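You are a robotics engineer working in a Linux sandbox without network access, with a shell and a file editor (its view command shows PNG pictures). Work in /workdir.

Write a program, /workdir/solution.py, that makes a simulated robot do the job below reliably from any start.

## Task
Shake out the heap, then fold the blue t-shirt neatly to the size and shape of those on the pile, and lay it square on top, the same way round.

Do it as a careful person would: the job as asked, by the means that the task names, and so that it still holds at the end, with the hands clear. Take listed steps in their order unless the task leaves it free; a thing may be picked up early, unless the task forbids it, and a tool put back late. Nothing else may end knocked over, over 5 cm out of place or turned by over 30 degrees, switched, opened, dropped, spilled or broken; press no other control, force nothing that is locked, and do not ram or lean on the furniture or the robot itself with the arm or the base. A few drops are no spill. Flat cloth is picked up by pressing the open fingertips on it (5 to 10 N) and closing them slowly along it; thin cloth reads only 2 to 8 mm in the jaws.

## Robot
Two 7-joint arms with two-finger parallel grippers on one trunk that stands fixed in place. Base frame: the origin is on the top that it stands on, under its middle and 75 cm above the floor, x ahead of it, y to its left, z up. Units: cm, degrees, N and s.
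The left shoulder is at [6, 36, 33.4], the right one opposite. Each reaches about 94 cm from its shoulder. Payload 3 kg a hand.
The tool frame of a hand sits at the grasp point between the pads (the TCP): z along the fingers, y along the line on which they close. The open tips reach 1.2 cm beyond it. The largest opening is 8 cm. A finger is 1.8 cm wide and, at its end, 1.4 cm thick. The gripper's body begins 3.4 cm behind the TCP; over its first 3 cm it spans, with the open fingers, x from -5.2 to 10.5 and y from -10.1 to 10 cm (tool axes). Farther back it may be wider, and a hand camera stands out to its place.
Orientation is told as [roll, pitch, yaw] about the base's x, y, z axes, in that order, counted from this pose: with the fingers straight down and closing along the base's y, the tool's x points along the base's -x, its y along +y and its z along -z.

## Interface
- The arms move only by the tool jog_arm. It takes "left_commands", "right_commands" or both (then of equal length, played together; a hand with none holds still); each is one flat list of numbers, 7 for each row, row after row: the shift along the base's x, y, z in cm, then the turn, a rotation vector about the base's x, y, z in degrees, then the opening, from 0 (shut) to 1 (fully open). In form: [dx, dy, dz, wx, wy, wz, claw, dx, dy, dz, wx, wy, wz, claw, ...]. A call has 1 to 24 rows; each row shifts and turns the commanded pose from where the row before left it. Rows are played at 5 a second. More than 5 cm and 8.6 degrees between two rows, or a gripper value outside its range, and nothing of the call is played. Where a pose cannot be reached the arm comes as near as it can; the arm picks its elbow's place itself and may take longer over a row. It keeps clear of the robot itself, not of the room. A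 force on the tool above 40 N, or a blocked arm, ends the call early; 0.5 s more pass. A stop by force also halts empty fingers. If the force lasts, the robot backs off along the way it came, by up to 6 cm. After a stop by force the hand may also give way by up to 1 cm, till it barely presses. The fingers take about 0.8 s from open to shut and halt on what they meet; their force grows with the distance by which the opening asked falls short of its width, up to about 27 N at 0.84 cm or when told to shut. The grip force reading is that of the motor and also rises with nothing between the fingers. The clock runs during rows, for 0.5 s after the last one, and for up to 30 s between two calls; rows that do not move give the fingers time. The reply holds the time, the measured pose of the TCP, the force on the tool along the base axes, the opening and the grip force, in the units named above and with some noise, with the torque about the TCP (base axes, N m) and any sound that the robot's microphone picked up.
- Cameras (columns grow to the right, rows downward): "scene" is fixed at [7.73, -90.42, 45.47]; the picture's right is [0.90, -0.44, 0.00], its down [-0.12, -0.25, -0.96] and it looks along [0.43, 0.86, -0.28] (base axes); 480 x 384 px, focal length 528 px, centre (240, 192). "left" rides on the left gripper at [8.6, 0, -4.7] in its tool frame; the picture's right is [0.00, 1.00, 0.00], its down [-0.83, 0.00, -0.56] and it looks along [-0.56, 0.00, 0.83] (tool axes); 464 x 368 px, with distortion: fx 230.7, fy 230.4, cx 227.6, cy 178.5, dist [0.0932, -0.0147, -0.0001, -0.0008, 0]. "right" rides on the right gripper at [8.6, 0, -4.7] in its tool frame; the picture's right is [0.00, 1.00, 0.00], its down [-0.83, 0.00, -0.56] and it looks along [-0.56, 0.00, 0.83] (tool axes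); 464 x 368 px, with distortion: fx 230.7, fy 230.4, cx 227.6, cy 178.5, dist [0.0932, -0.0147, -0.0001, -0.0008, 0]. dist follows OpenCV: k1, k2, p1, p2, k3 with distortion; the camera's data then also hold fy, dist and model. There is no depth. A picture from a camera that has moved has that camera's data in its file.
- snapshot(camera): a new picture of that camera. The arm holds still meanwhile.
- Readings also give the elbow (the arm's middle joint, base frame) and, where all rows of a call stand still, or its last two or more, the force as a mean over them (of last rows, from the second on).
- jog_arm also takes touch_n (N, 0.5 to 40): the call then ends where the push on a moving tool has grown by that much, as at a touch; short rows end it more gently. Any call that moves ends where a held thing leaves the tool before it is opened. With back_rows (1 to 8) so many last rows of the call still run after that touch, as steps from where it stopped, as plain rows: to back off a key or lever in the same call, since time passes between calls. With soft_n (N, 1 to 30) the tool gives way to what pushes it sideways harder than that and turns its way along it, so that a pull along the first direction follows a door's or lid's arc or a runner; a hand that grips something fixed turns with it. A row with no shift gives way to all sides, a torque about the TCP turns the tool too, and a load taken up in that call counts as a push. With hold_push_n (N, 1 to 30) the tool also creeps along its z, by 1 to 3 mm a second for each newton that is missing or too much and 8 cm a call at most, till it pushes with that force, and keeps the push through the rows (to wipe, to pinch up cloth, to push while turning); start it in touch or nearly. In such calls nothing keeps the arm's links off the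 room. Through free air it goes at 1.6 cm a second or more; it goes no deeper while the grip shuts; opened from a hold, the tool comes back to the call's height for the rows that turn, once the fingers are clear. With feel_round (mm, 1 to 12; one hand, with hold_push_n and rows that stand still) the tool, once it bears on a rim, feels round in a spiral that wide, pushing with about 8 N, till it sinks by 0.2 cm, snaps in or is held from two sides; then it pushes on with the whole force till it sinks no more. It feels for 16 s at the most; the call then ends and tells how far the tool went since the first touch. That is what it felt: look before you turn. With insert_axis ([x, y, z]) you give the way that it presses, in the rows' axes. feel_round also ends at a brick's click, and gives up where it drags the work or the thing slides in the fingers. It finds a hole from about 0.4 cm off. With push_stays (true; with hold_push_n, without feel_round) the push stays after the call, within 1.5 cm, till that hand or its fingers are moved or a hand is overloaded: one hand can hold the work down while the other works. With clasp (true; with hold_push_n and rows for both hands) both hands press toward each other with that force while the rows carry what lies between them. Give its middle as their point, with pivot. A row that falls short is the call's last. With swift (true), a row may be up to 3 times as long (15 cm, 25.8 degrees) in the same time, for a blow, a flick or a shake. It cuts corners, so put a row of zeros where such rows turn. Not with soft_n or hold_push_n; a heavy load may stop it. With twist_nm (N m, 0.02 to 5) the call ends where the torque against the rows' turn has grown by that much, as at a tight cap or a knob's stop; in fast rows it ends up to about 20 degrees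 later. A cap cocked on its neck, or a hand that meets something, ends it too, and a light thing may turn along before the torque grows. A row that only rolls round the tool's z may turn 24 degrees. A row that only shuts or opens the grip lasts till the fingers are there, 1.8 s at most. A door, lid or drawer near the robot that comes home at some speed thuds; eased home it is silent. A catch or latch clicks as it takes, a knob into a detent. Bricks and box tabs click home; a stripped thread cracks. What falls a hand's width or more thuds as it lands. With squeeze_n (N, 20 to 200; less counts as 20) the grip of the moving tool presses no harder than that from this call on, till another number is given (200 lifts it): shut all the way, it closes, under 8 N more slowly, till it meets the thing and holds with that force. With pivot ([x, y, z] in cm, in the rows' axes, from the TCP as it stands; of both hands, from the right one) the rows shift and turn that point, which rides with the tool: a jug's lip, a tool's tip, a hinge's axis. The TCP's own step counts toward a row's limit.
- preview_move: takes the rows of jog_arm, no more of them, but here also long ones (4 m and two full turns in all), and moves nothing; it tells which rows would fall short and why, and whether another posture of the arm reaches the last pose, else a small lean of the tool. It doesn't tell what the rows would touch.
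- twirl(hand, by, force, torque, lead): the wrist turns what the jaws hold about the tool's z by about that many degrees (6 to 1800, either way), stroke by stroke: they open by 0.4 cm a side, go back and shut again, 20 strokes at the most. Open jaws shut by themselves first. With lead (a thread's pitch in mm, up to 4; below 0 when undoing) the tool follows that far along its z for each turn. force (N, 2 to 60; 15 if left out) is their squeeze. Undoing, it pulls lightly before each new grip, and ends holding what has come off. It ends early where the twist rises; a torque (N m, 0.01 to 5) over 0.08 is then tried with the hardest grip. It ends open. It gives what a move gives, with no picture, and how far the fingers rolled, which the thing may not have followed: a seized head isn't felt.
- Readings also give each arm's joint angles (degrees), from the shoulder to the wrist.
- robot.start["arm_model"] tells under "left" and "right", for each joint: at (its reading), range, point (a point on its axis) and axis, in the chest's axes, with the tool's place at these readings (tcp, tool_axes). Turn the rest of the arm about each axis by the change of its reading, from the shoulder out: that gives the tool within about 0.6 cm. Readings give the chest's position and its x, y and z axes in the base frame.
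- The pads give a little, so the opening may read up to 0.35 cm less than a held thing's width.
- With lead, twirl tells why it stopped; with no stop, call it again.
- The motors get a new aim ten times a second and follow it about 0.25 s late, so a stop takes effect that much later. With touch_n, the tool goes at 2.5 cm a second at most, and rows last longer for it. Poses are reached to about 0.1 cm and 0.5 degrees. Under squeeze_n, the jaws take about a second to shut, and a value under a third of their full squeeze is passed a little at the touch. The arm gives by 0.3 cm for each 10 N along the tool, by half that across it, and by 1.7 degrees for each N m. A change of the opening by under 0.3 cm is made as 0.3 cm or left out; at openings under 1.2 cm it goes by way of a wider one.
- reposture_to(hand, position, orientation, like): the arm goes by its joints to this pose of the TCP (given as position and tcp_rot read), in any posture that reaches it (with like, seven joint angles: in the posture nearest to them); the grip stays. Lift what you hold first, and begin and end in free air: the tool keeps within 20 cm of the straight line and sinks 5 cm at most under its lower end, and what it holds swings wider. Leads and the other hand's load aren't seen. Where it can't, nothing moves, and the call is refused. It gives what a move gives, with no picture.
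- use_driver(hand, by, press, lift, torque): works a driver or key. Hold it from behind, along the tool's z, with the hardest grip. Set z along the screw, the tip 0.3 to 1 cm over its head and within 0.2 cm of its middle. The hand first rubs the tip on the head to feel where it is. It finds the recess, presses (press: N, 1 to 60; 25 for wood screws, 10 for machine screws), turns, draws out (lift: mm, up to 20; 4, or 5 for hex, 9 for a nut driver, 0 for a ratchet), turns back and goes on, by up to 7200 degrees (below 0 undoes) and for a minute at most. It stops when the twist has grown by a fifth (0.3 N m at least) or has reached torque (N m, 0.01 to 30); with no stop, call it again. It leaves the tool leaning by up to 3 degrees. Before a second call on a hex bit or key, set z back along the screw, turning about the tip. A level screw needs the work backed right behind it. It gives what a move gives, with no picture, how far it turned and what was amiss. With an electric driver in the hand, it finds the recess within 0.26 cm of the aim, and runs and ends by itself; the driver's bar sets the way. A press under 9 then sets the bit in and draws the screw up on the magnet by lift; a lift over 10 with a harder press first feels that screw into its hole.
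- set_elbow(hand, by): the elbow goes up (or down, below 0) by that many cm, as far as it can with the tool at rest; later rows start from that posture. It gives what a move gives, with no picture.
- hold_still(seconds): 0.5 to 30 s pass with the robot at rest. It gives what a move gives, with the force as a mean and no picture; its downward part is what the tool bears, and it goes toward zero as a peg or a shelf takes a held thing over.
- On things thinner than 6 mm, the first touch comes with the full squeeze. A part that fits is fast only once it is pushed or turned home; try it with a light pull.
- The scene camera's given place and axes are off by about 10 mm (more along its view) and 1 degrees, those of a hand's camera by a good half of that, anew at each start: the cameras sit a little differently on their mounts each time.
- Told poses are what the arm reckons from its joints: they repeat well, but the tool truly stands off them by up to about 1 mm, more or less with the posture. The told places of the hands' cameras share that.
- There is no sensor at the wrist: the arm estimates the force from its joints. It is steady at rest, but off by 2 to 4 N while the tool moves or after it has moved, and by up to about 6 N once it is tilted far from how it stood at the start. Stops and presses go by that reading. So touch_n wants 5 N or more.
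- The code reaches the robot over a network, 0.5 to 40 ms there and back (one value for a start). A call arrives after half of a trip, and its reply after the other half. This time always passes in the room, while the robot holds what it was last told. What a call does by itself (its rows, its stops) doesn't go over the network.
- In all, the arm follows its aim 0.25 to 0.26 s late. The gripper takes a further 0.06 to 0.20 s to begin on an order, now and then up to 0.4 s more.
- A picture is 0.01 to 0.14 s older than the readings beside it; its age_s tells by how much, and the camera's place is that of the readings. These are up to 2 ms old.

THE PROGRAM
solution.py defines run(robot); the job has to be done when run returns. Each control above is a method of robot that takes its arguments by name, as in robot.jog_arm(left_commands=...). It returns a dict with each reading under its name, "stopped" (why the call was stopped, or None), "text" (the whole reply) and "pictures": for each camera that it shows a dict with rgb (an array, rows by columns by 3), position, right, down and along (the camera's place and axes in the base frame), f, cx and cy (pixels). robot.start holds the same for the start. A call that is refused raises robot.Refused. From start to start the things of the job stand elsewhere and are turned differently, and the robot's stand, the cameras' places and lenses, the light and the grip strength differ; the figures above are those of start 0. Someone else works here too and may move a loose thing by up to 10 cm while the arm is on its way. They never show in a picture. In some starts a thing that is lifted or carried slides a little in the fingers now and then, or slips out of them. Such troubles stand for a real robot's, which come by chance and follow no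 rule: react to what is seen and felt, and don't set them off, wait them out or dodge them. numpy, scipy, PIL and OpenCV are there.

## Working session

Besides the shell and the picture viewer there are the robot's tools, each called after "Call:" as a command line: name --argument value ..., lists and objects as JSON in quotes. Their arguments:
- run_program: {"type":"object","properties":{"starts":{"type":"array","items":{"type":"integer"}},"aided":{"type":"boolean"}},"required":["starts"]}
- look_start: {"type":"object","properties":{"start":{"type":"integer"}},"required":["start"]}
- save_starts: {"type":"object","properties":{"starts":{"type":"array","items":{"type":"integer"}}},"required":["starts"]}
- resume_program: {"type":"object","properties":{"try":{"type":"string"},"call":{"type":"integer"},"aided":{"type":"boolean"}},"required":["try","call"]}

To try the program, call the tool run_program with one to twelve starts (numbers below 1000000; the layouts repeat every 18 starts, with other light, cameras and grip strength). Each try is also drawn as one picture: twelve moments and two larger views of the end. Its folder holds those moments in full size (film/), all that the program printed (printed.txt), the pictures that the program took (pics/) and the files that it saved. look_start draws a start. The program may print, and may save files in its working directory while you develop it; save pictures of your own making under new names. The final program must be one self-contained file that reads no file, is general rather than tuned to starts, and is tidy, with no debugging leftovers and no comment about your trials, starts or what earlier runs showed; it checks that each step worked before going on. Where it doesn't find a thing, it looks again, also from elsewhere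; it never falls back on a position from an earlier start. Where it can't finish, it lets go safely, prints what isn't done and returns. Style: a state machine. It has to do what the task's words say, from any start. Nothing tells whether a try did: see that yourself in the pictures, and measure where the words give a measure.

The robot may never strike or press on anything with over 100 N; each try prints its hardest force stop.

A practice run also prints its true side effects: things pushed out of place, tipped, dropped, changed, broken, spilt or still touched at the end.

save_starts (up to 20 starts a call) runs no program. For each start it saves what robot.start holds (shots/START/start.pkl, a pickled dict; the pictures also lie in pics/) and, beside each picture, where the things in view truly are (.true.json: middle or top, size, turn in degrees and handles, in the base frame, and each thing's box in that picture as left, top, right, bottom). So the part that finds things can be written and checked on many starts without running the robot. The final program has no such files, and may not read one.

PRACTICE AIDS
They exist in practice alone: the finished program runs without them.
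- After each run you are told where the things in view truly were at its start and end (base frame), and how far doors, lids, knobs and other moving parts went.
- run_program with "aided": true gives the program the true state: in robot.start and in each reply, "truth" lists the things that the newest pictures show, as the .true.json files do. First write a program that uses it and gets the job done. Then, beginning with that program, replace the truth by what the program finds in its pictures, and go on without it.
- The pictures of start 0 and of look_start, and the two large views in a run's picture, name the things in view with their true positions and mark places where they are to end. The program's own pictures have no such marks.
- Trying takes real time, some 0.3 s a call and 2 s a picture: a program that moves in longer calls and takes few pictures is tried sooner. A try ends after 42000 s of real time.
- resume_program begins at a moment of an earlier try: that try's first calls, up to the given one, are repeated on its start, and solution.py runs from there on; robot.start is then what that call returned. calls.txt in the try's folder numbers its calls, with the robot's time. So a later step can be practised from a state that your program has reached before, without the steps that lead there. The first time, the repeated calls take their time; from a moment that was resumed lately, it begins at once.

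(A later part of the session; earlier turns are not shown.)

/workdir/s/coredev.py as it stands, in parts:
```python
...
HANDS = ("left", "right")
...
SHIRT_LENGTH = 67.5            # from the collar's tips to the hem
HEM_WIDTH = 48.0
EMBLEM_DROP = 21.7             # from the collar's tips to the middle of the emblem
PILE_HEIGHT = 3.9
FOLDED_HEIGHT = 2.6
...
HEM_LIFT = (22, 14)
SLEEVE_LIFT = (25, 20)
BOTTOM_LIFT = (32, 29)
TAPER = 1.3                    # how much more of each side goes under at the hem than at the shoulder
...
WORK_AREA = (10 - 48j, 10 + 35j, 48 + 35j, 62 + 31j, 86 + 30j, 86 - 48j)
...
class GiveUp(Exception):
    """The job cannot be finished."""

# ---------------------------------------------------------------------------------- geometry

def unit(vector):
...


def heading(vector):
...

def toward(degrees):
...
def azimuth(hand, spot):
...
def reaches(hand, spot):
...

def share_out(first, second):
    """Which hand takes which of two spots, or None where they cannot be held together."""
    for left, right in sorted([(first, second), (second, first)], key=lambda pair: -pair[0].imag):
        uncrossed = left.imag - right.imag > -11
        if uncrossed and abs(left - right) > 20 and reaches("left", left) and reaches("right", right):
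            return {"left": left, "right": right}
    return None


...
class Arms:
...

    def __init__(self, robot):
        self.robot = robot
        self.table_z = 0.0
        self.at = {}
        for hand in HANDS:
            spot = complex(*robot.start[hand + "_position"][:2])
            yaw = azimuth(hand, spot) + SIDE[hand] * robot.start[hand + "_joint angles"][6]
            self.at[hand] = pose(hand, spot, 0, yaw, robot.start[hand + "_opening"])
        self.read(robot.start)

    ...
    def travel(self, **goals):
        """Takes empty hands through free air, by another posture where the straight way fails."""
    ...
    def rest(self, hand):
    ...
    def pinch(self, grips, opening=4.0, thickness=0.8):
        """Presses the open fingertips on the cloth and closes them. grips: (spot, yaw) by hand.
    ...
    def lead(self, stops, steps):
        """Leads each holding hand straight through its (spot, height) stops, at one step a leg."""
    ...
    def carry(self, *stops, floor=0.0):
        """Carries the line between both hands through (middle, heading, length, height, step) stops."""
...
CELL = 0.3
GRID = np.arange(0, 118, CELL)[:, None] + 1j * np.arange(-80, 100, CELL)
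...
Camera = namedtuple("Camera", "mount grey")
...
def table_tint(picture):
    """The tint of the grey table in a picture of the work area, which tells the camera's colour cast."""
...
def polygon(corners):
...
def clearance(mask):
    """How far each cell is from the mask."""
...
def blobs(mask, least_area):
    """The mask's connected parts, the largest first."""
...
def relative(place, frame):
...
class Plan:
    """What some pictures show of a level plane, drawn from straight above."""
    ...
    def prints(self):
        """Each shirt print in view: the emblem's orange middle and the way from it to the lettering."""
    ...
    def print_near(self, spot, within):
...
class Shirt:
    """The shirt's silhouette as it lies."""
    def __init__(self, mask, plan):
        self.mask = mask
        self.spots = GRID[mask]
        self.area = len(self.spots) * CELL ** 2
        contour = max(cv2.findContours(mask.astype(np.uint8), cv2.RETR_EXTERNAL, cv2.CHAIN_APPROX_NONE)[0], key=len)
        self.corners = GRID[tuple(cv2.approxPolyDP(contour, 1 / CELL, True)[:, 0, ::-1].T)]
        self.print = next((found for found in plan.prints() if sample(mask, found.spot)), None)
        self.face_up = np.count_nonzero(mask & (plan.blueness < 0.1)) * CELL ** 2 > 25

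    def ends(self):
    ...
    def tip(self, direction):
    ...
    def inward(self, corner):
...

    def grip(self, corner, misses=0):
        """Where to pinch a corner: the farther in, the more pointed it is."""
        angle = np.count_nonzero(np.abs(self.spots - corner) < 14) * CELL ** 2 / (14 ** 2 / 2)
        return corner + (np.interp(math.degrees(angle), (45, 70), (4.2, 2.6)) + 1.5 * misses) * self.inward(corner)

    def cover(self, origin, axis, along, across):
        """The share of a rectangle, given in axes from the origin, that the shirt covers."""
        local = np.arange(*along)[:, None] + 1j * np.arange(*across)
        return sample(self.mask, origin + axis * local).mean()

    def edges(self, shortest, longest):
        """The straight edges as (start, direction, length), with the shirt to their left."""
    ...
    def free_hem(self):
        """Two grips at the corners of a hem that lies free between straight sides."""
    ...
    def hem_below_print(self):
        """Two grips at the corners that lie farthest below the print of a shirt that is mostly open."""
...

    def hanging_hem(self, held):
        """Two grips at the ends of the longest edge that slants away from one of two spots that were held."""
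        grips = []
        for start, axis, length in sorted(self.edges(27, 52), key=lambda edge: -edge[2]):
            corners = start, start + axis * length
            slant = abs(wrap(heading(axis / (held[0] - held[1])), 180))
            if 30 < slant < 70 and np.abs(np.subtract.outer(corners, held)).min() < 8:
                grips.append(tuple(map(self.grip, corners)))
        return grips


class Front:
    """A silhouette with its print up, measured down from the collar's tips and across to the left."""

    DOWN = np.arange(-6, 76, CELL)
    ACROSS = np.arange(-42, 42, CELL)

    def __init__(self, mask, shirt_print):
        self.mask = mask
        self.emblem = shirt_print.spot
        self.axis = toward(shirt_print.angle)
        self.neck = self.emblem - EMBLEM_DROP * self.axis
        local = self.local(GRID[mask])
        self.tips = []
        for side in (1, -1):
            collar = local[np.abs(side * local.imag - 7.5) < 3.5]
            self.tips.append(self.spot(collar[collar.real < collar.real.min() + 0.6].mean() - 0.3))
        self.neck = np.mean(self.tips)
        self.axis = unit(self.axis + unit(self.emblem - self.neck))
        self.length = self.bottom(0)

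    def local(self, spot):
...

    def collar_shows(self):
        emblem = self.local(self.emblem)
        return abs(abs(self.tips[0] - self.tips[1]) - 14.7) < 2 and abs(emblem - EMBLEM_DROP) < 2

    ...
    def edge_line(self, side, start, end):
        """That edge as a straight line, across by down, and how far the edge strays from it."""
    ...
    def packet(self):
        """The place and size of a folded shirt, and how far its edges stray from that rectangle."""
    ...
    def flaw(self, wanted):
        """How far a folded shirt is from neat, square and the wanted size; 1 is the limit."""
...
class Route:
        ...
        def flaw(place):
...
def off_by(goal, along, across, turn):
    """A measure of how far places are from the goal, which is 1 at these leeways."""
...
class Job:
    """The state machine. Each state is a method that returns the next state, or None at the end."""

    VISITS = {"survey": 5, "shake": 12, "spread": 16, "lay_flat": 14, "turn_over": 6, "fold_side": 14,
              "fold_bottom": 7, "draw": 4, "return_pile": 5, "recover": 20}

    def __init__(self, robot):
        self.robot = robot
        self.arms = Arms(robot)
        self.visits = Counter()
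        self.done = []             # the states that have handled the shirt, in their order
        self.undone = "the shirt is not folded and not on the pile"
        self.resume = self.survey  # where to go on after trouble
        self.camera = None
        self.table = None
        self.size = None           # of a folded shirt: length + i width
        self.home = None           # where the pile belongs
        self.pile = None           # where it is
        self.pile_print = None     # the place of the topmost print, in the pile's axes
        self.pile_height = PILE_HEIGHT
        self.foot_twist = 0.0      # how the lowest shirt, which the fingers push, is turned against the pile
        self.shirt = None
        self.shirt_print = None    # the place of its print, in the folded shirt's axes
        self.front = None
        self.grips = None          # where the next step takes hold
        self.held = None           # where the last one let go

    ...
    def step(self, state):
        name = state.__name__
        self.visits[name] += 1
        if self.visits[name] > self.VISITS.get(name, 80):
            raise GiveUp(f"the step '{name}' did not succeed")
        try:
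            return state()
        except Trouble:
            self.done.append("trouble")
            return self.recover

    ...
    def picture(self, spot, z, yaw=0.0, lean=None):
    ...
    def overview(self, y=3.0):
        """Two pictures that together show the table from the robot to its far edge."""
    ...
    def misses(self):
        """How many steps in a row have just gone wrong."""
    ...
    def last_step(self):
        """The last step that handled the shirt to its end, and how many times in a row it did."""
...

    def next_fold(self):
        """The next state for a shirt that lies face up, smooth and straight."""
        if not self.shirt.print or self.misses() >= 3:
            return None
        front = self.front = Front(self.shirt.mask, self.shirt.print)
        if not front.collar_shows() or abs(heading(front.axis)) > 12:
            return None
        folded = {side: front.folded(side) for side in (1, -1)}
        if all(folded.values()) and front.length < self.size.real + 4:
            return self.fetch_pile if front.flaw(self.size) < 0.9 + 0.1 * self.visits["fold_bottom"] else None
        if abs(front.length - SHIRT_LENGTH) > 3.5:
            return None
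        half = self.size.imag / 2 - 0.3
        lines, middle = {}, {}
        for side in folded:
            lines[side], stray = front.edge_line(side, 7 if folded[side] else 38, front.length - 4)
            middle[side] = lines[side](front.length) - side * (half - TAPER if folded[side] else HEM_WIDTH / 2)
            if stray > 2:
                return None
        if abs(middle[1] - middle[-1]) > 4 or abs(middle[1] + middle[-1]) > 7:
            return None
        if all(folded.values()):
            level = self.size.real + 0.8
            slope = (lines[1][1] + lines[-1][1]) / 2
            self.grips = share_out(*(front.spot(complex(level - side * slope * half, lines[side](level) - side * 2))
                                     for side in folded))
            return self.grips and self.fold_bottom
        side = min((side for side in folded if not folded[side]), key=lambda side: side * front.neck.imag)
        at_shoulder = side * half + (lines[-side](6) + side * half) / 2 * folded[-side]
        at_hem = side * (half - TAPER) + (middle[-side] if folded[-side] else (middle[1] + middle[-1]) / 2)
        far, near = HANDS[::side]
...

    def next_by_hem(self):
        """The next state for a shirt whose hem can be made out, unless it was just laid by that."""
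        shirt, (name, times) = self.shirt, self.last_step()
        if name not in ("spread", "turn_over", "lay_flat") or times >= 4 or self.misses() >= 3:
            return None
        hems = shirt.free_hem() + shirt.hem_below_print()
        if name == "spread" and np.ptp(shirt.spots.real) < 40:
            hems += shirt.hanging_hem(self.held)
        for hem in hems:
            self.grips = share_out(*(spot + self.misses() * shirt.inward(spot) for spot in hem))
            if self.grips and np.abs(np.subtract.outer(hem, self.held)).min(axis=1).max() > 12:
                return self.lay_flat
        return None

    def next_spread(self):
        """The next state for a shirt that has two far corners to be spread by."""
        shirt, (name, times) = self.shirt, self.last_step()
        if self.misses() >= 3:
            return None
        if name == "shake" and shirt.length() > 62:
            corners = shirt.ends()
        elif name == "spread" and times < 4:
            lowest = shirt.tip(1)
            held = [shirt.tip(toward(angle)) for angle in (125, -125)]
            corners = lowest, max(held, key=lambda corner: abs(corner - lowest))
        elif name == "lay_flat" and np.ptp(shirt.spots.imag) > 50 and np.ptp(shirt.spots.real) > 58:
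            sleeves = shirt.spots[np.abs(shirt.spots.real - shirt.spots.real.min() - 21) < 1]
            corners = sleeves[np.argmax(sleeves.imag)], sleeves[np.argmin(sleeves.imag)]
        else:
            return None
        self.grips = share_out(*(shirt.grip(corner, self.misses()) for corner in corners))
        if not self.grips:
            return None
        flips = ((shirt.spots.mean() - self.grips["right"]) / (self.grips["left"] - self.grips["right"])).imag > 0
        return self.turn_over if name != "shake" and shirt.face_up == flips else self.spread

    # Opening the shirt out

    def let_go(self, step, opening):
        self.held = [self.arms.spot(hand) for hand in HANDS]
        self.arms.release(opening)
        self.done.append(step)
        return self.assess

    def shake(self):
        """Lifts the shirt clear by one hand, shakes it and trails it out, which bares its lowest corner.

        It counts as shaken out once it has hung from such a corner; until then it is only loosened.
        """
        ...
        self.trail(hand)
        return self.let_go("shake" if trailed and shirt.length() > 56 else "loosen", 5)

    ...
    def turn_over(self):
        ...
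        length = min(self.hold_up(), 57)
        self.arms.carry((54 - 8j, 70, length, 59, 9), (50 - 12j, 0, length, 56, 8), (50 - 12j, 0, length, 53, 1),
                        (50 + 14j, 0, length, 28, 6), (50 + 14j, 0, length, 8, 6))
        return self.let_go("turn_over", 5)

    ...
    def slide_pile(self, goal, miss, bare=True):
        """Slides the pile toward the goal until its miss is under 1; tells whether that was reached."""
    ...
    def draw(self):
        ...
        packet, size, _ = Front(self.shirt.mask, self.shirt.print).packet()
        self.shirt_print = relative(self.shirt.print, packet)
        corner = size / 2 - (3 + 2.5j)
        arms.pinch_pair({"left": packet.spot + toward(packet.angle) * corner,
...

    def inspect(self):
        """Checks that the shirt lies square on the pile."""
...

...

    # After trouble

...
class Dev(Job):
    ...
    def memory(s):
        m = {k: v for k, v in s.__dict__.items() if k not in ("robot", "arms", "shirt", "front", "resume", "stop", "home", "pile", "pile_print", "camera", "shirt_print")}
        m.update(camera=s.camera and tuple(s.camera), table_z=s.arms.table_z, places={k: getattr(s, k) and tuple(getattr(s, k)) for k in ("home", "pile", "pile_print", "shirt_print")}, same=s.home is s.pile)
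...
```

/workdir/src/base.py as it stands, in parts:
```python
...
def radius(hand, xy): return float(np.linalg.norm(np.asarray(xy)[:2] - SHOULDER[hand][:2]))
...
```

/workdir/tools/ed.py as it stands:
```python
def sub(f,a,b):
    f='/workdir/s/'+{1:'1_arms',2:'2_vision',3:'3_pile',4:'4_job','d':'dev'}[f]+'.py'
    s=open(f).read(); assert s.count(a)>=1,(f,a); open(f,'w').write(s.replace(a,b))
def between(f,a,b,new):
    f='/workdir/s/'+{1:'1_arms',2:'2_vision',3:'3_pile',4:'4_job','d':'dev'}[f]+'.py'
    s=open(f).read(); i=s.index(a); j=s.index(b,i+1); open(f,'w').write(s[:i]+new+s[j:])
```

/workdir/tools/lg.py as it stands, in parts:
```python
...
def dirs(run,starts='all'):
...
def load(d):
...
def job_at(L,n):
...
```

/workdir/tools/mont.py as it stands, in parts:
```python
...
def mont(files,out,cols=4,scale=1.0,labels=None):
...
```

View /workdir/view/b.png

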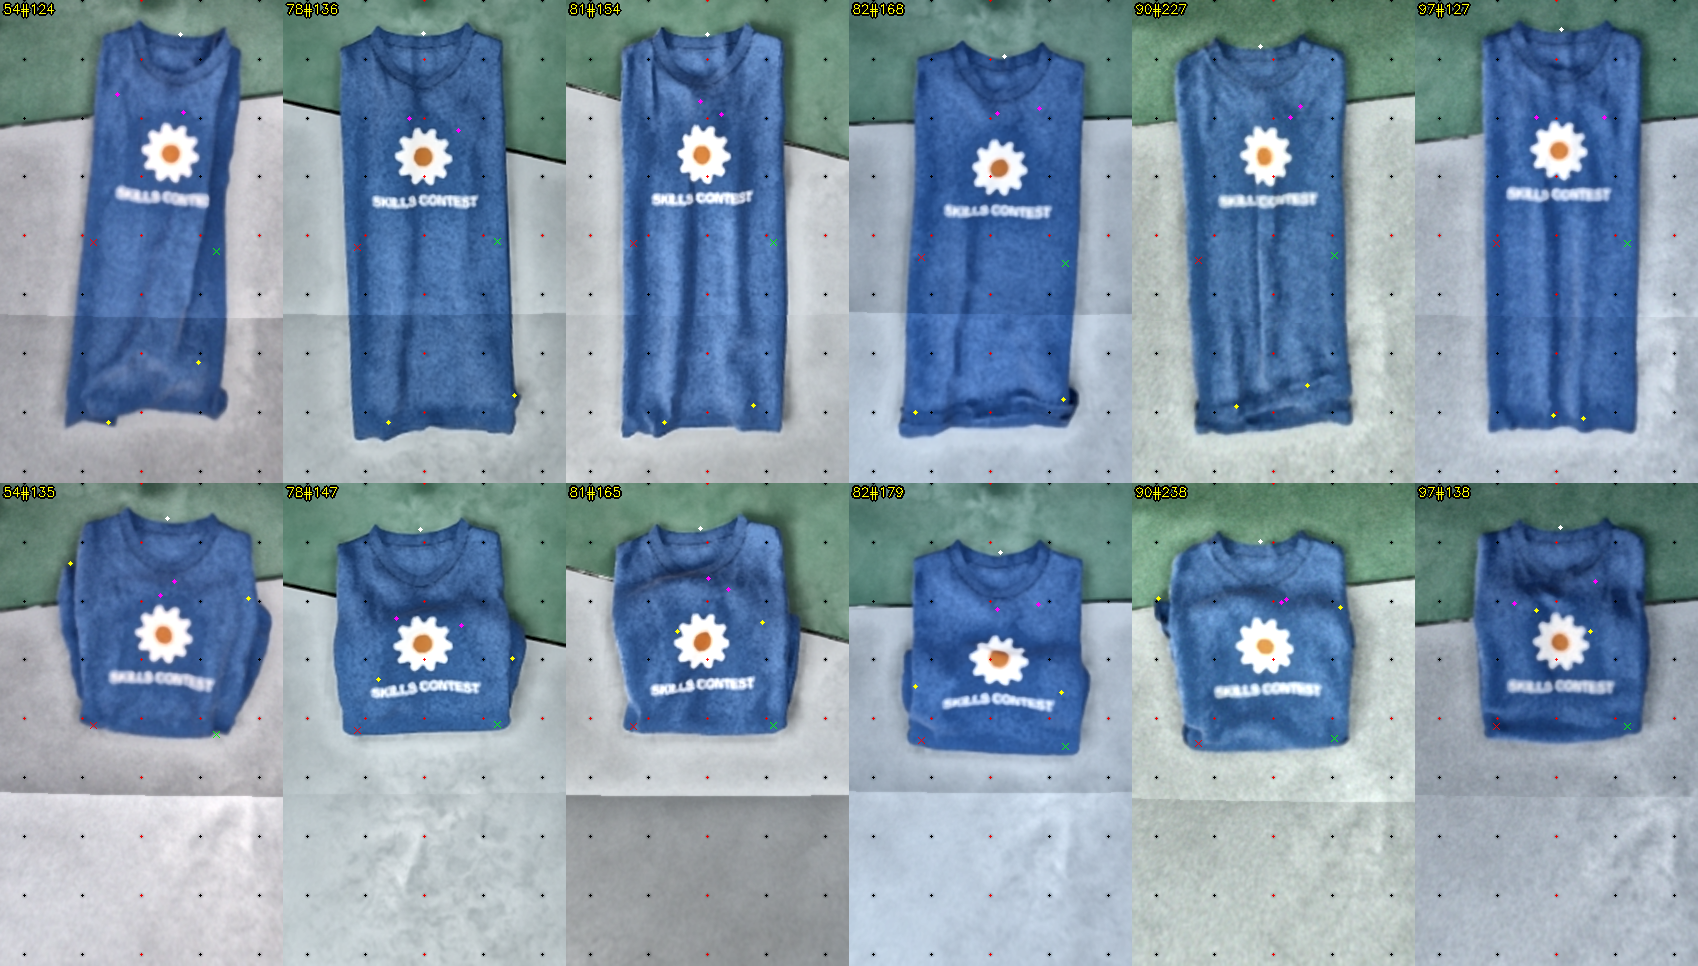

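View /workdir/view/a.png

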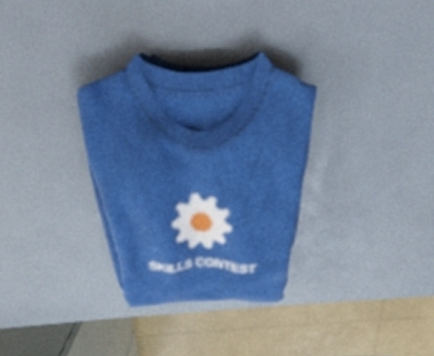

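```bash
cd /workdir; python3 - <<'P'
import sys; sys.path.insert(0,'tools')
from ed import *
between(1,"def share_out","# ------",'''def share_out(first, second, preferred=bool):
    """Which hand takes which of two spots, or None where they cannot be held together."""
    ways = [{"left": left, "right": right}
            for left, right in sorted([(first, second), (second, first)], key=lambda pair: -pair[0].imag)
            if left.imag - right.imag > -11 and abs(left - right) > 20
            and reaches("left", left) and reaches("right", right)]
    return max(ways, key=preferred, default=None)


''')
sub(2,"np.count_nonzero(mask & (plan.blueness < 0.1)) * CELL ** 2 > 25","np.count_nonzero((clearance(~mask) > 6) & (plan.blueness < 0.15)) * CELL ** 2 > 8")
between(2,"    def grip(","    def cover",'''    def angle(self, corner, radius):
        """How wide the cloth opens from a corner, within this radius."""
        return math.degrees(np.count_nonzero(np.abs(self.spots - corner) < radius) * CELL ** 2 / (radius ** 2 / 2))

    def grip(self, corner, misses=0):
        """Where to pinch a corner: the farther in, the more pointed it is."""
        return corner + (np.interp(self.angle(corner, 14), (45, 70), (4.2, 2.6)) + 1.5 * misses) * self.inward(corner)

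    def across(self, down):
        """The leftmost and the rightmost spot, this far beyond the end that is next to the robot."""
        row = self.spots[np.abs(self.spots.real - self.spots.real.min() - down) < 1]
        return row[np.argmax(row.imag)], row[np.argmin(row.imag)]

    def upright(self):
        """Whether it lies at full length with a broad end, the shoulders, toward the robot."""
        return np.ptp(self.spots.real) > 58 and abs(np.subtract(*self.across(10))) > 32

    def hangs_facing(self, grips):
        """Whether the front would face the robot, were the shirt held up by these grips."""
        return self.face_up == (((self.spots.mean() - grips["right"]) / (grips["left"] - grips["right"])).imag > 0)

''')
between(2,"    def hanging_hem","class Front",'''    def held_corners(self):
        """The two corners by which it was spread, the more pointed one first."""
        return sorted((self.tip(toward(angle)) for angle in (125, -125)), key=lambda corner: self.angle(corner, 22))

    def hanging_hem(self):
        """Two grips at a pointed corner that was held and at the lone corner that hung next to it."""
        pointed, blunt = self.held_corners()
        lone = self.tip(1 + 0.7 * unit(pointed - blunt))
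        hemmed = any(abs(near - lone) < 2 and abs(far - pointed) < abs(lone - pointed) - 15
                     for start, axis, length in self.edges(19.5, 52)
                     for near, far in itertools.permutations((start, start + axis * length)))
        found = hemmed and self.angle(lone, 10) < 105 and abs(lone - pointed) < 48 and abs(pointed - blunt) > 62
        return [(self.grip(pointed), self.grip(lone))] if found else []


''')
sub(2,"abs(emblem - EMBLEM_DROP) < 2","abs(emblem - EMBLEM_DROP) < leeway")
sub(2,"def collar_shows(self):","def collar_shows(self, leeway):")
between(4,"    def next_fold","        if all(folded.values()):\n            level",'''    def next_fold(self):
        """The next state for a shirt that lies face up, smooth and straight."""
        if not self.shirt.print or self.misses() >= 3:
            return None
        front = self.front = Front(self.shirt.mask, self.shirt.print)
        folded = {side: front.folded(side) for side in (1, -1)}
        leeway = 2.5 if any(folded.values()) else min(2.0, 1.3 + 0.1 * self.visits["lay_flat"])
        if not front.collar_shows(leeway) or abs(heading(front.axis)) > 12:
            return None
        if all(folded.values()) and front.length < self.size.real + 4:
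            return self.fetch_pile if front.flaw(self.size) < 1.3 else None
        if abs(front.length - front.local(front.emblem).real - SHIRT_LENGTH + EMBLEM_DROP) > 1.4 * leeway:
            return None
        half = self.size.imag / 2 - 0.3
        lines, middle = {}, {}
        for side in folded:
            lines[side], stray = front.edge_line(side, 7 if folded[side] else 36, front.length - 4)
            middle[side] = lines[side](front.length) - side * (half - TAPER if folded[side] else HEM_WIDTH / 2)
            if stray > 0.8 * leeway:
                return None
        if max(abs(middle[1] - middle[-1]), abs(middle[1] + middle[-1]) / 2) > 1.6 * leeway:
            return None
''')
between(4,"    def next_by_hem","    # Opening the shirt out",'''    def next_by_hem(self):
        """The next state for a shirt whose hem can be made out, unless it was just laid by that."""
        shirt, (name, times) = self.shirt, self.last_step()
        if name not in ("spread", "turn_over", "lay_flat") or self.misses() >= 3:
            return None
        if name == "lay_flat" and (times >= 3 or shirt.upright()):
            return None
        for hem in shirt.free_hem() + shirt.hem_below_print() + (shirt.hanging_hem() if name == "spread" else []):
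            self.grips = share_out(*(spot + self.misses() * shirt.inward(spot) for spot in hem), shirt.hangs_facing)
            if self.grips and np.abs(np.subtract.outer(hem, self.held)).min(axis=1).max() > 12:
                return self.lay_flat
        return None

    def next_spread(self):
        """The next state for a shirt that has two far corners to be spread by."""
        shirt, (name, times) = self.shirt, self.last_step()
        if self.misses() >= 3:
            return None
        if name == "shake" and shirt.length() > 62:
            corners = shirt.ends()
        elif name == "spread" and times < 4:
            held = shirt.held_corners()
            lowest = shirt.tip(1 + 0.25 * unit(held[0] - held[1]))
            corners = lowest, max(held, key=lambda corner: abs(corner - lowest))
        elif name == "lay_flat" and shirt.upright() and self.done[-6:].count("lay_flat") < 3 + self.visits["shake"] % 2:
            corners = shirt.across(20)
        else:
            return None
        self.grips = share_out(*(shirt.grip(corner, self.misses()) for corner in corners))
        if not self.grips:
            return None
        return self.turn_over if name != "shake" and shirt.hangs_facing(self.grips) else self.spread

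''')
sub(4,' and self.done[-6:].count("lay_flat") < 3 + self.visits["shake"] % 2',' and "shake" in self.done[-9:]')
sub(4,'"shake" if trailed and shirt.length() > 56','"shake" if shirt.length() > 56')
between(4,"        self.arms.carry((54 - 8j, 70",'        return self.let_go("turn_over"','''        self.arms.carry((54 - 7j, 70, length, 59, 9), (50 - 9j, 0, length, 56, 8), (50 - 9j, 0, length, 53, 1),
                        (50 + 16j, 0, length, 29, 6), (50 + 16j, 0, length, 8, 6))
''')
between(4,"    def inspect","    # After trouble",'''    def view_top(self):
        """The outline of the pile with the shirt on it, as two close pictures agree on it."""
        spot, angle = self.pile
        pictures = [self.picture(spot - 14 * toward(angle), 48, angle), self.picture(spot + 10j, 46, -90)]
        found = self.plan(pictures, PILE_HEIGHT + FOLDED_HEIGHT).print_near(spot, 12)
        plans = [self.plan([picture], PILE_HEIGHT + FOLDED_HEIGHT / 2) for picture in pictures]
        top = (np.all([plan.cloth | ~plan.seen for plan in plans], axis=0)
               & np.any([plan.cloth for plan in plans], axis=0) & (np.abs(GRID - spot) < 35))
        return found and Front(blobs(top, 0)[0], found)

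    def inspect(self):
        """Checks that the shirt lies neat and square on the pile."""
        top = self.view_top()
        if not top or not top.collar_shows(2.5) or top.flaw(self.size) > 1:
            return self.take_off
        self.pile_height = PILE_HEIGHT + FOLDED_HEIGHT
        self.pile_print = relative(top.print, self.pile)
        self.undone = "the shirt is on the pile, but the pile is not back in its place"
        return self.return_pile

    def take_off(self):
        """Takes a shirt that lies badly on the pile off again, to fold it anew."""
        arms = self.arms
        self.resume = self.take_off
        plan = self.plan(self.overview(), PILE_HEIGHT)
        pieces = blobs(plan.cloth & polygon(WORK_AREA), 150)
        if not pieces:
            raise GiveUp("the shirt is not to be seen")
        cloth = Shirt(min(pieces, key=lambda piece: GRID[piece].real.min()), plan)
        spot = cloth.grip(cloth.tip(-1), 1 + self.misses())
        arms.pinch({"right": (spot, azimuth("right", spot))}, 4, PILE_HEIGHT + 2)
        arms.lead({"right": [(spot + 5, 40), (44 - 6j, 84), (38 - 25j, 80), (34 - 25j, 12)]}, [4, 8, 6, 7])
        self.let_go("take_off", 5)
        return self.make_room

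    def return_pile(self):
        self.resume = self.return_pile
        if not self.slide_pile(self.home, off_by(self.home, 2.3, 2.3, 9), bare=False):
            raise GiveUp("the pile cannot be slid there")
        top = self.view_top()
        self.arms.travel(**{hand: self.arms.rest(hand) for hand in HANDS})
        if not top or top.flaw(self.size) > 1.3:
            self.undone = "the shirt does not lie square on the pile"
            raise GiveUp("it shifted while the pile was slid back")
        return None

''')
sub(2,"        self.emblem = shirt_print.spot\n","        self.print = shirt_print\n        self.emblem = shirt_print.spot\n")
sub(4,"        self.shirt_print = relative(self.shirt.print, packet)\n","")
sub(4,"        self.shirt_print = None    # the place of its print, in the folded shirt's axes\n","")
sub('d',', "shirt_print"','')
between(4,"    VISITS =","    def __init__",'''    VISITS = {"survey": 5, "shake": 20, "spread": 24, "lay_flat": 20, "turn_over": 10, "fold_side": 18,
              "fold_bottom": 8, "draw": 6, "take_off": 6, "return_pile": 5, "recover": 30}

''')
sub(4,"self.VISITS.get(name, 80)","self.VISITS.get(name, 120)")
P
python3 tools/redo.py 027,028,029 lay_flat,turn_over; cp view/a.png view/b.png; python3 tools/redo.py 027,028,029 spread
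```

```text
(no output)
```

View /workdir/view/a.png

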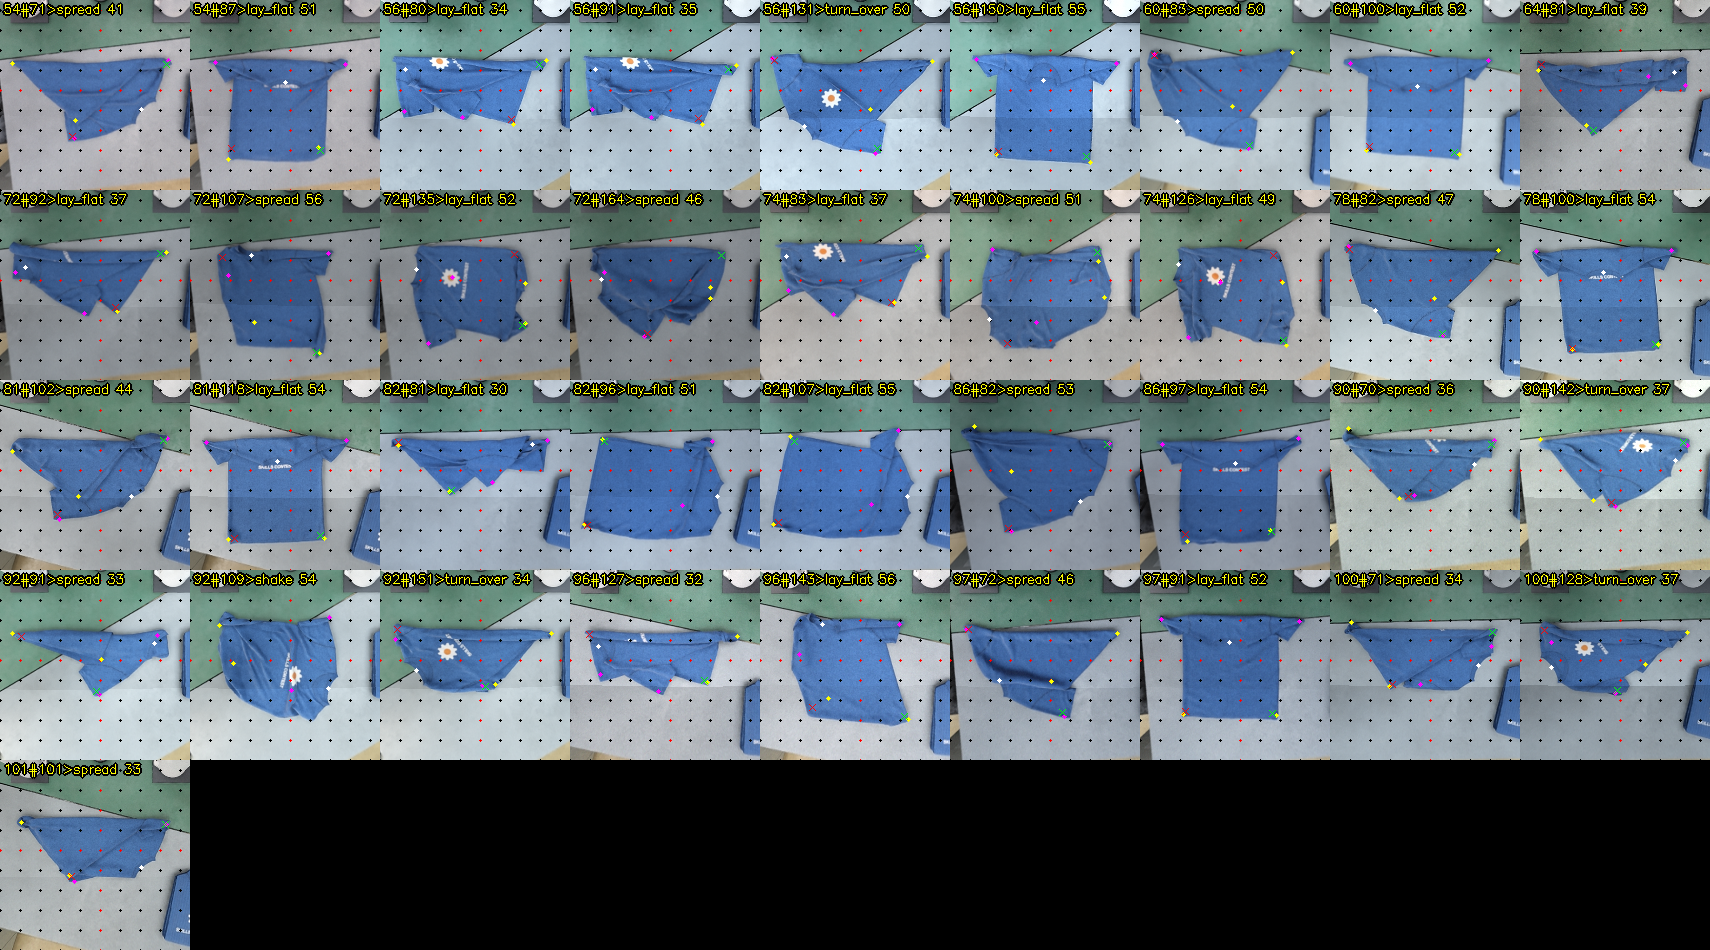

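View /workdir/view/b.png

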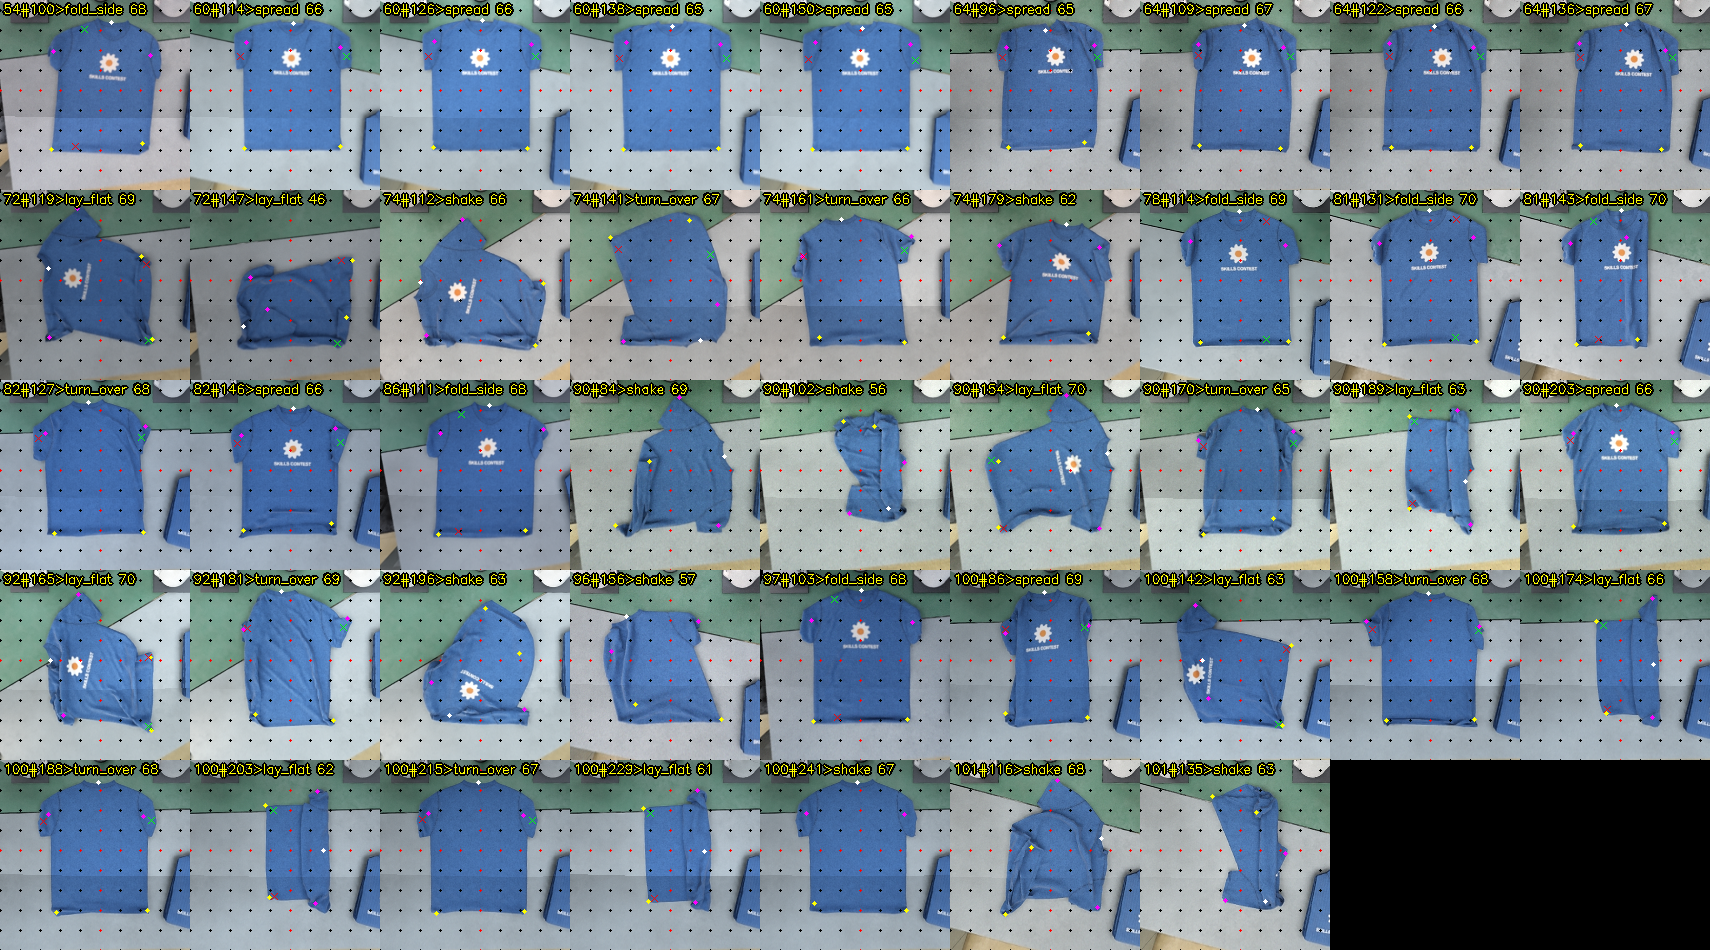

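```bash
cd /workdir; python3 - <<'P'
import sys; sys.path.insert(0,'tools')
from ed import *
between(2,"        hemmed = any(","        return [(self.grip(pointed)",'''        shallow = abs(pointed - blunt) > 62 and np.ptp(self.spots.real) < 40.5
        found = shallow and self.angle(lone, 10) < 112 and abs(lone - pointed) < HEM_WIDTH
''')
sub(1,"SLEEVE_LIFT = (25, 20)","SLEEVE_LIFT = (23, 17)")
sub(1,"BOTTOM_LIFT = (32, 29)","BOTTOM_LIFT = (34, 29)")
P
python3 - <<'P'
import sys; sys.path.insert(0,'/workdir/tools')
from lg import *
for s in pickle.load(open('/workdir/view/states.pkl','rb')):
    if s['last']!='spread': continue
    mask=np.unpackbits(s['mask'])[:GRID.size].reshape(GRID.shape)>0
    sh=Shirt(mask,types.SimpleNamespace(prints=lambda:[],blueness=np.ones(GRID.shape)))
    p,b=sh.held_corners(); l=sh.tip(1+.7*unit(p-b))
    if np.ptp(sh.spots.real)<48: print(s['name'],bool(sh.hanging_hem()),'ang %.0f dist %.0f held %.0f depth %.0f  %.0f/%.0f'%(sh.angle(l,10),abs(l-p),abs(p-b),np.ptp(sh.spots.real),sh.angle(p,22),sh.angle(b,22)))
L=load('029_start97'); j=job_at(L,186); P=[l['pic'] for l in L if 'pic' in l and l['n']==189]
j.picture=lambda *a,**k:P[0]
t=j.view_top(); print(rr(t.packet()),t.flaw(j.size),t.collar_shows(2.5),rr(j.pile),j.size)
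for d in ('026_start48','026_start53'):
    L=load(d); P=[l['pic'] for l in L if 'pic' in l][:4]; cam=Camera(np.zeros(6),table_tint(P[1])); pl=Plan(P,cam,0)
    print(d,len(blobs(ndimage.binary_opening(pl.grey, iterations=8), 1500)),rr(Plan(P[::-1],cam,3.9).prints()))
P
cat tools/mock.py | head -40
```

```text
54#71 False ang 103 dist 49 held 81 depth 41  46/74
56#80 True ang 101 dist 35 held 76 depth 34  54/81
56#91 True ang 102 dist 34 held 77 depth 35  56/83
64#81 True ang 101 dist 46 held 75 depth 39  67/73
72#92 True ang 98 dist 39 held 80 depth 37  45/74
72#164 False ang 170 dist 39 held 67 depth 46  84/92
74#83 True ang 103 dist 35 held 73 depth 37  72/76
78#82 False ang 111 dist 50 held 79 depth 47  48/78
81#102 False ang 103 dist 43 held 78 depth 44  71/73
82#81 True ang 103 dist 40 held 79 depth 30  48/73
90#70 False ang 149 dist 42 held 77 depth 36  51/58
90#142 False ang 135 dist 38 held 74 depth 37  57/78
92#91 False ang 105 dist 51 held 77 depth 33  34/70
92#151 False ang 146 dist 40 held 80 depth 34  43/72
96#127 True ang 100 dist 29 held 77 depth 32  52/75
97#72 False ang 110 dist 47 held 77 depth 46  57/67
100#71 True ang 109 dist 39 held 74 depth 34  56/71
100#128 False ang 123 dist 47 held 74 depth 37  44/83
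101#101 False ang 128 dist 39 held 77 depth 33  58/76
[[(76.6, 0.8), 1.4], (37.9, 30.0), 1.2] 1.0309390516860915 True [(75.3, 1.1), 0.7] (36.783257253522684+28.173968330310903j)
026_start48 1 []
026_start53 1 [[(82.8, 49.8), -17.3]]
"""Kinematic stand-in for dry runs: the table is a flat picture."""
import sys,glob,os,pickle,math; sys.path[:0]=['/workdir/src','/workdir/tools']
import numpy as np,cv2
from scipy.spatial.transform import Rotation as Rot
import base
RD=np.diag([-1.,1,-1])
class Mock:
    class Refused(Exception): pass
    def __init__(s,n):
        s.start=pickle.load(open(f'/workdir/shots/{n}/start.pkl','rb'))
        L=pickle.load(open(sorted(glob.glob(f'/workdir/runs/00[45]_start{n}'))[-1]+'/log.pkl','rb'))
        s.start['truth']=L[1]['truth']
        o=[base.ortho(l['pic'],0,.25) for l in L]; G=base.grid(.25)
        s.tex=np.where((G[...,1]>3)[...,None],o[0][0],o[1][0]); s.tex[s.tex.sum(-1)==0]=(110,165,135)
        s.st={k:v for k,v in s.start.items() if k not in('pictures','arm_model')}
    def rep(s,stop=None): return dict(s.st,stopped=stop,pictures={})
    def jog_arm(s,left_commands=None,right_commands=None,swift=False,**kw):
        stop=None
        if left_commands and right_commands: assert len(left_commands)==len(right_commands)
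        assert not(swift and ('hold_push_n' in kw or 'soft_n' in kw))
        for h,c in(('left',left_commands),('right',right_commands)):
            if c is None: continue
            assert all(type(v) is float for v in c)
            R=np.array(c).reshape(-1,7); assert 1<=len(R)<=24
            p=np.array(s.st[h+'_position']); r=Rot.from_euler('xyz',s.st[h+'_tcp_rot'],degrees=True)
            for w in R:
                k=3 if swift else 1
                assert np.linalg.norm(w[:3])<=5*k and np.linalg.norm(w[3:6])<=8.6*k and 0<=w[6]<=1,w
                p=p+w[:3]; r=Rot.from_rotvec(w[3:6],degrees=True)*r
                if 'touch_n' in kw and p[2]<1: p[2]=1; stop='touch'; break
            s.st[h+'_position']=p.tolist(); s.st[h+'_tcp_rot']=r.as_euler('xyz',degrees=True).tolist(); s.st[h+'_opening']=max(.5,w[6]*8)
        s.st['time_s']+=len(R)*.2+.5
        return s.rep(stop)
    def hold_still(s,seconds): s.st['time_s']+=seconds; return s.rep()
    def preview_move(s,**k): return dict(text='all reached',stopped=None)
    def reposture_to(s,hand,position,orientation,like=None):
        s.st[hand+'_position']=list(position); s.st[hand+'_tcp_rot']=list(orientation); return s.rep()
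    def snapshot(s,camera):
        p=dict(s.start['pictures'][camera])
        if camera!='scene':
```

```bash
cd /workdir; python3 - <<'P'
import sys; sys.path.insert(0,'/workdir/tools')
from lg import *
L=load('026_start48'); P=[l['pic'] for l in L if 'pic' in l]; print(len(P)); cam=Camera(np.zeros(6),table_tint(P[1]))
for k in range(0,len(P)-3,4): print([rr(Plan(Q,cam,3.9).prints()) for Q in ([p] for p in P[k:k+4])], rr(Plan(P[k:k+4][::-1],cam,3.9).prints()))
pl=Plan(P[:4][::-1],cam,3.9)
b=cv2.applyColorMap(np.clip(pl.blueness*100+128,0,255).astype(np.uint8),2)[:368,136:]
mont([p['rgb'][:,:,::-1] for p in P[:4]]+[b,np.repeat(pl.cloth[:368,136:,None],3,2).astype(np.uint8)*255],'view/a.png',3,1,['']*6)
P
```

```text
20
[[], [], [], []] []
[[], [], [], []] []
[[], [], [], []] []
[[], [], [], []] []
[[], [], [], []] []
```

View /workdir/view/a.png

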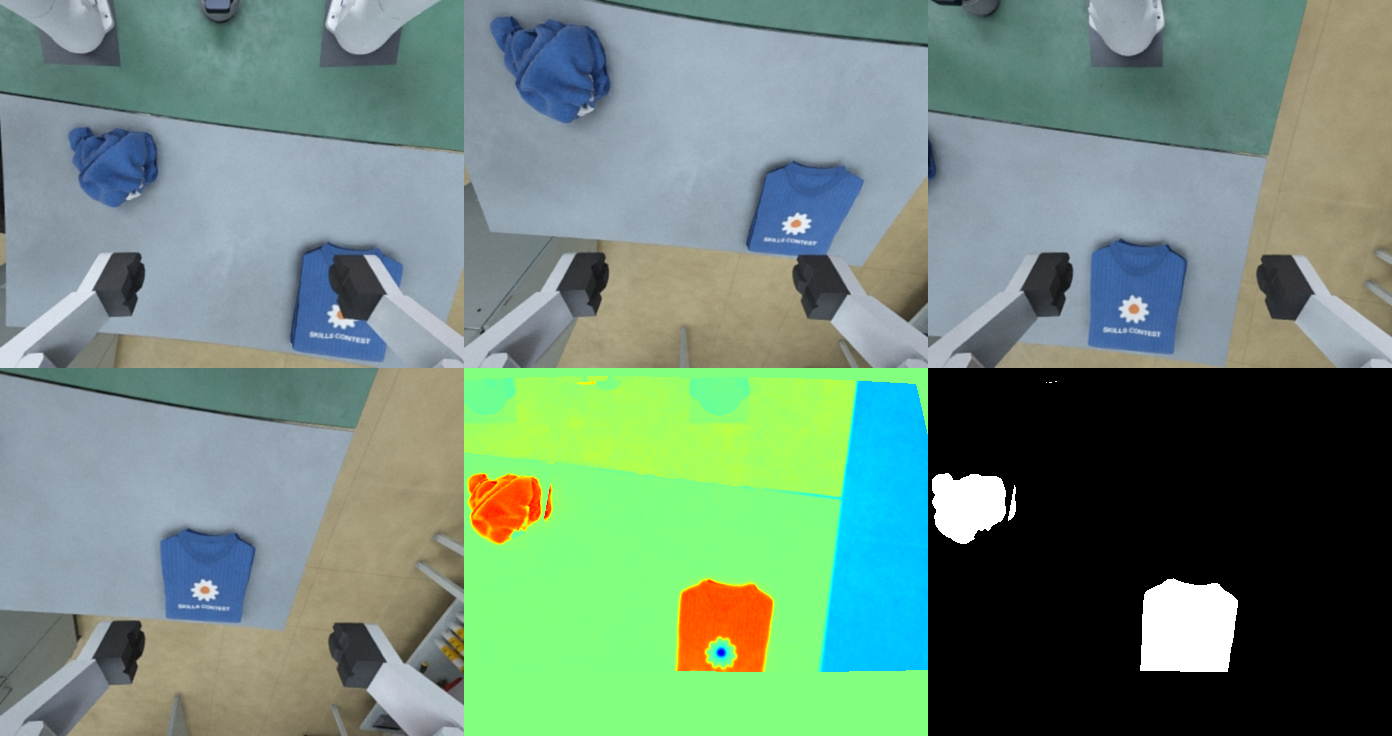

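```bash
cd /workdir; python3 - <<'P'
import sys; sys.path.insert(0,'/workdir/tools')
from lg import *
L=load('029_start97')
for l in L:
    if 'pic' in l and l['n'] in (180,189,200): print(l['n'],l['truth'])
L=load('028_start81')
print([l for l in L if 'pic' in l][-1]['truth'])
for d in dirs('027')+dirs('028')+dirs('029'):
    L=pickle.load(open(f'runs/{d}/log.pkl','rb')); print(d,int(d.split('start')[1])%18,{t['name'] for l in L if 'pic' in l for t in l['truth'] or []})
P
```

```text
180 [{'name': 'blue t-shirt', 'centre': [36.7, 0.5, 0.7], 'corners': [[18.5, -13.4, -0.1], [52.4, -12.4, -0.2], [51.5, 13.6, 1.4], [18.9, 14.7, -0.1]], 'top_z': 3.6, 'own_corners': [[31.6, -3.4, -0.7], [35.2, 5.7, -0.7], [26.7, 6.6, -0.8], [30.4, -7.1, 0.7]], 'lies_open': 0.3, 'neck': [17.4, 0.7, -0.7]}]
189 [{'name': 'blue t-shirt', 'centre': [78.7, 0.5, 4.2], 'corners': [[61.8, -14.6, 3.3], [95.9, -11.7, 4.4], [94.0, 14.8, 4.7], [60.9, 15.5, 4.2]], 'top_z': 6.5, 'own_corners': [[67.8, -4.7, 3.7], [67.7, 6.6, 4.0], [68.2, 6.6, 4.1], [72.1, -7.2, 3.9]], 'lies_open': 0.31, 'neck': [59.4, 0.8, 3.2]}]
200 [{'name': 'blue t-shirt', 'centre': [83.0, 23.0, 4.2], 'corners': [[62.8, 12.8, 3.3], [96.6, 6.8, 4.4], [101.5, 32.9, 4.7], [69.7, 42.1, 4.2]], 'top_z': 6.5, 'own_corners': [[71.1, 20.7, 3.7], [73.9, 31.7, 4.0], [74.4, 31.6, 4.1], [74.7, 17.2, 3.9]], 'lies_open': 0.32, 'neck': [64.5, 28.2, 3.2]}]
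[{'name': 'blue t-shirt', 'centre': [35.9, -0.3, 1.0], 'corners': [[17.5, 12.1, 1.3], [20.0, -15.6, 0.1], [51.0, -13.6, 1.7], [51.0, 12.9, 0.0]], 'top_z': 4.0, 'own_corners': [[35.1, -5.2, -0.3], [33.6, 9.3, -0.4], [28.1, 3.6, -0.4], [26.2, 0.2, 1.1]], 'lies_open': 0.3, 'neck': [17.6, -1.3, -0.3]}]
027_start54 0 {'folded blue t-shirt', 'blue t-shirt'}
027_start56 2 {'folded blue t-shirt', 'blue t-shirt'}
027_start60 6 {'folded blue t-shirt', 'blue t-shirt'}
027_start63 9 {'folded blue t-shirt', 'blue t-shirt'}
027_start64 10 {'folded blue t-shirt', 'blue t-shirt'}
027_start68 14 {'folded blue t-shirt', 'blue t-shirt'}
028_start72 0 {'folded blue t-shirt', 'blue t-shirt'}
028_start74 2 {'folded blue t-shirt', 'blue t-shirt'}
028_start78 6 {'folded blue t-shirt', 'blue t-shirt'}
028_start81 9 {'folded blue t-shirt', 'blue t-shirt'}
028_start82 10 {'folded blue t-shirt', 'blue t-shirt'}
028_start86 14 {'folded blue t-shirt', 'blue t-shirt'}
029_start90 0 {'folded blue t-shirt', 'blue t-shirt'}
029_start92 2 {'folded blue t-shirt', 'blue t-shirt'}
029_start96 6 {'folded blue t-shirt', 'blue t-shirt'}
029_start97 7 {'folded blue t-shirt', 'blue t-shirt'}
029_start100 10 {'folded blue t-shirt', 'blue t-shirt'}
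029_start101 11 {'folded blue t-shirt', 'blue t-shirt'}
```

```bash
cd /workdir; grep -h slab runs/029_start97/notes.txt runs/028_start81/notes.txt runs/028_start78/notes.txt | sed 's/shirt \[.*\] slab/slab/' | cut -c1-200; grep -c snap runs/029_start97/notes.txt; tail -3 runs/029_start97/calls.txt | cut -c1-200
```

```text
  #18 snap slab [61.9,59.1,2.1] 86.0 slab [61.6,60.0,0.1] 83.0
  #21 snap slab [61.9,59.1,2.1] 86.0 slab [61.6,60.0,0.1] 83.0
  #24 snap slab [61.9,59.1,2.1] 86.0 slab [61.6,60.0,0.1] 83.0
  #18 snap slab [80.0,25.9,2.5] 60.0 slab [80.0,26.2,0.4] 57.0
  #21 snap slab [80.0,25.9,2.5] 60.0 slab [80.0,26.2,0.4] 57.0
  #24 snap slab [80.0,25.9,2.5] 60.0 slab [80.0,26.2,0.4] 57.0
  #18 snap slab [72.4,30.6,2.6] 63.0 slab [72.4,30.9,0.6] 60.0
  #21 snap slab [72.4,30.6,2.6] 63.0
  #24 snap slab [72.4,30.6,2.6] 63.0 slab [72.4,30.9,0.6] 60.0
42
219 342.2 s hold_still
220 342.2 s snapshot
221 343.3 s jog_arm
```

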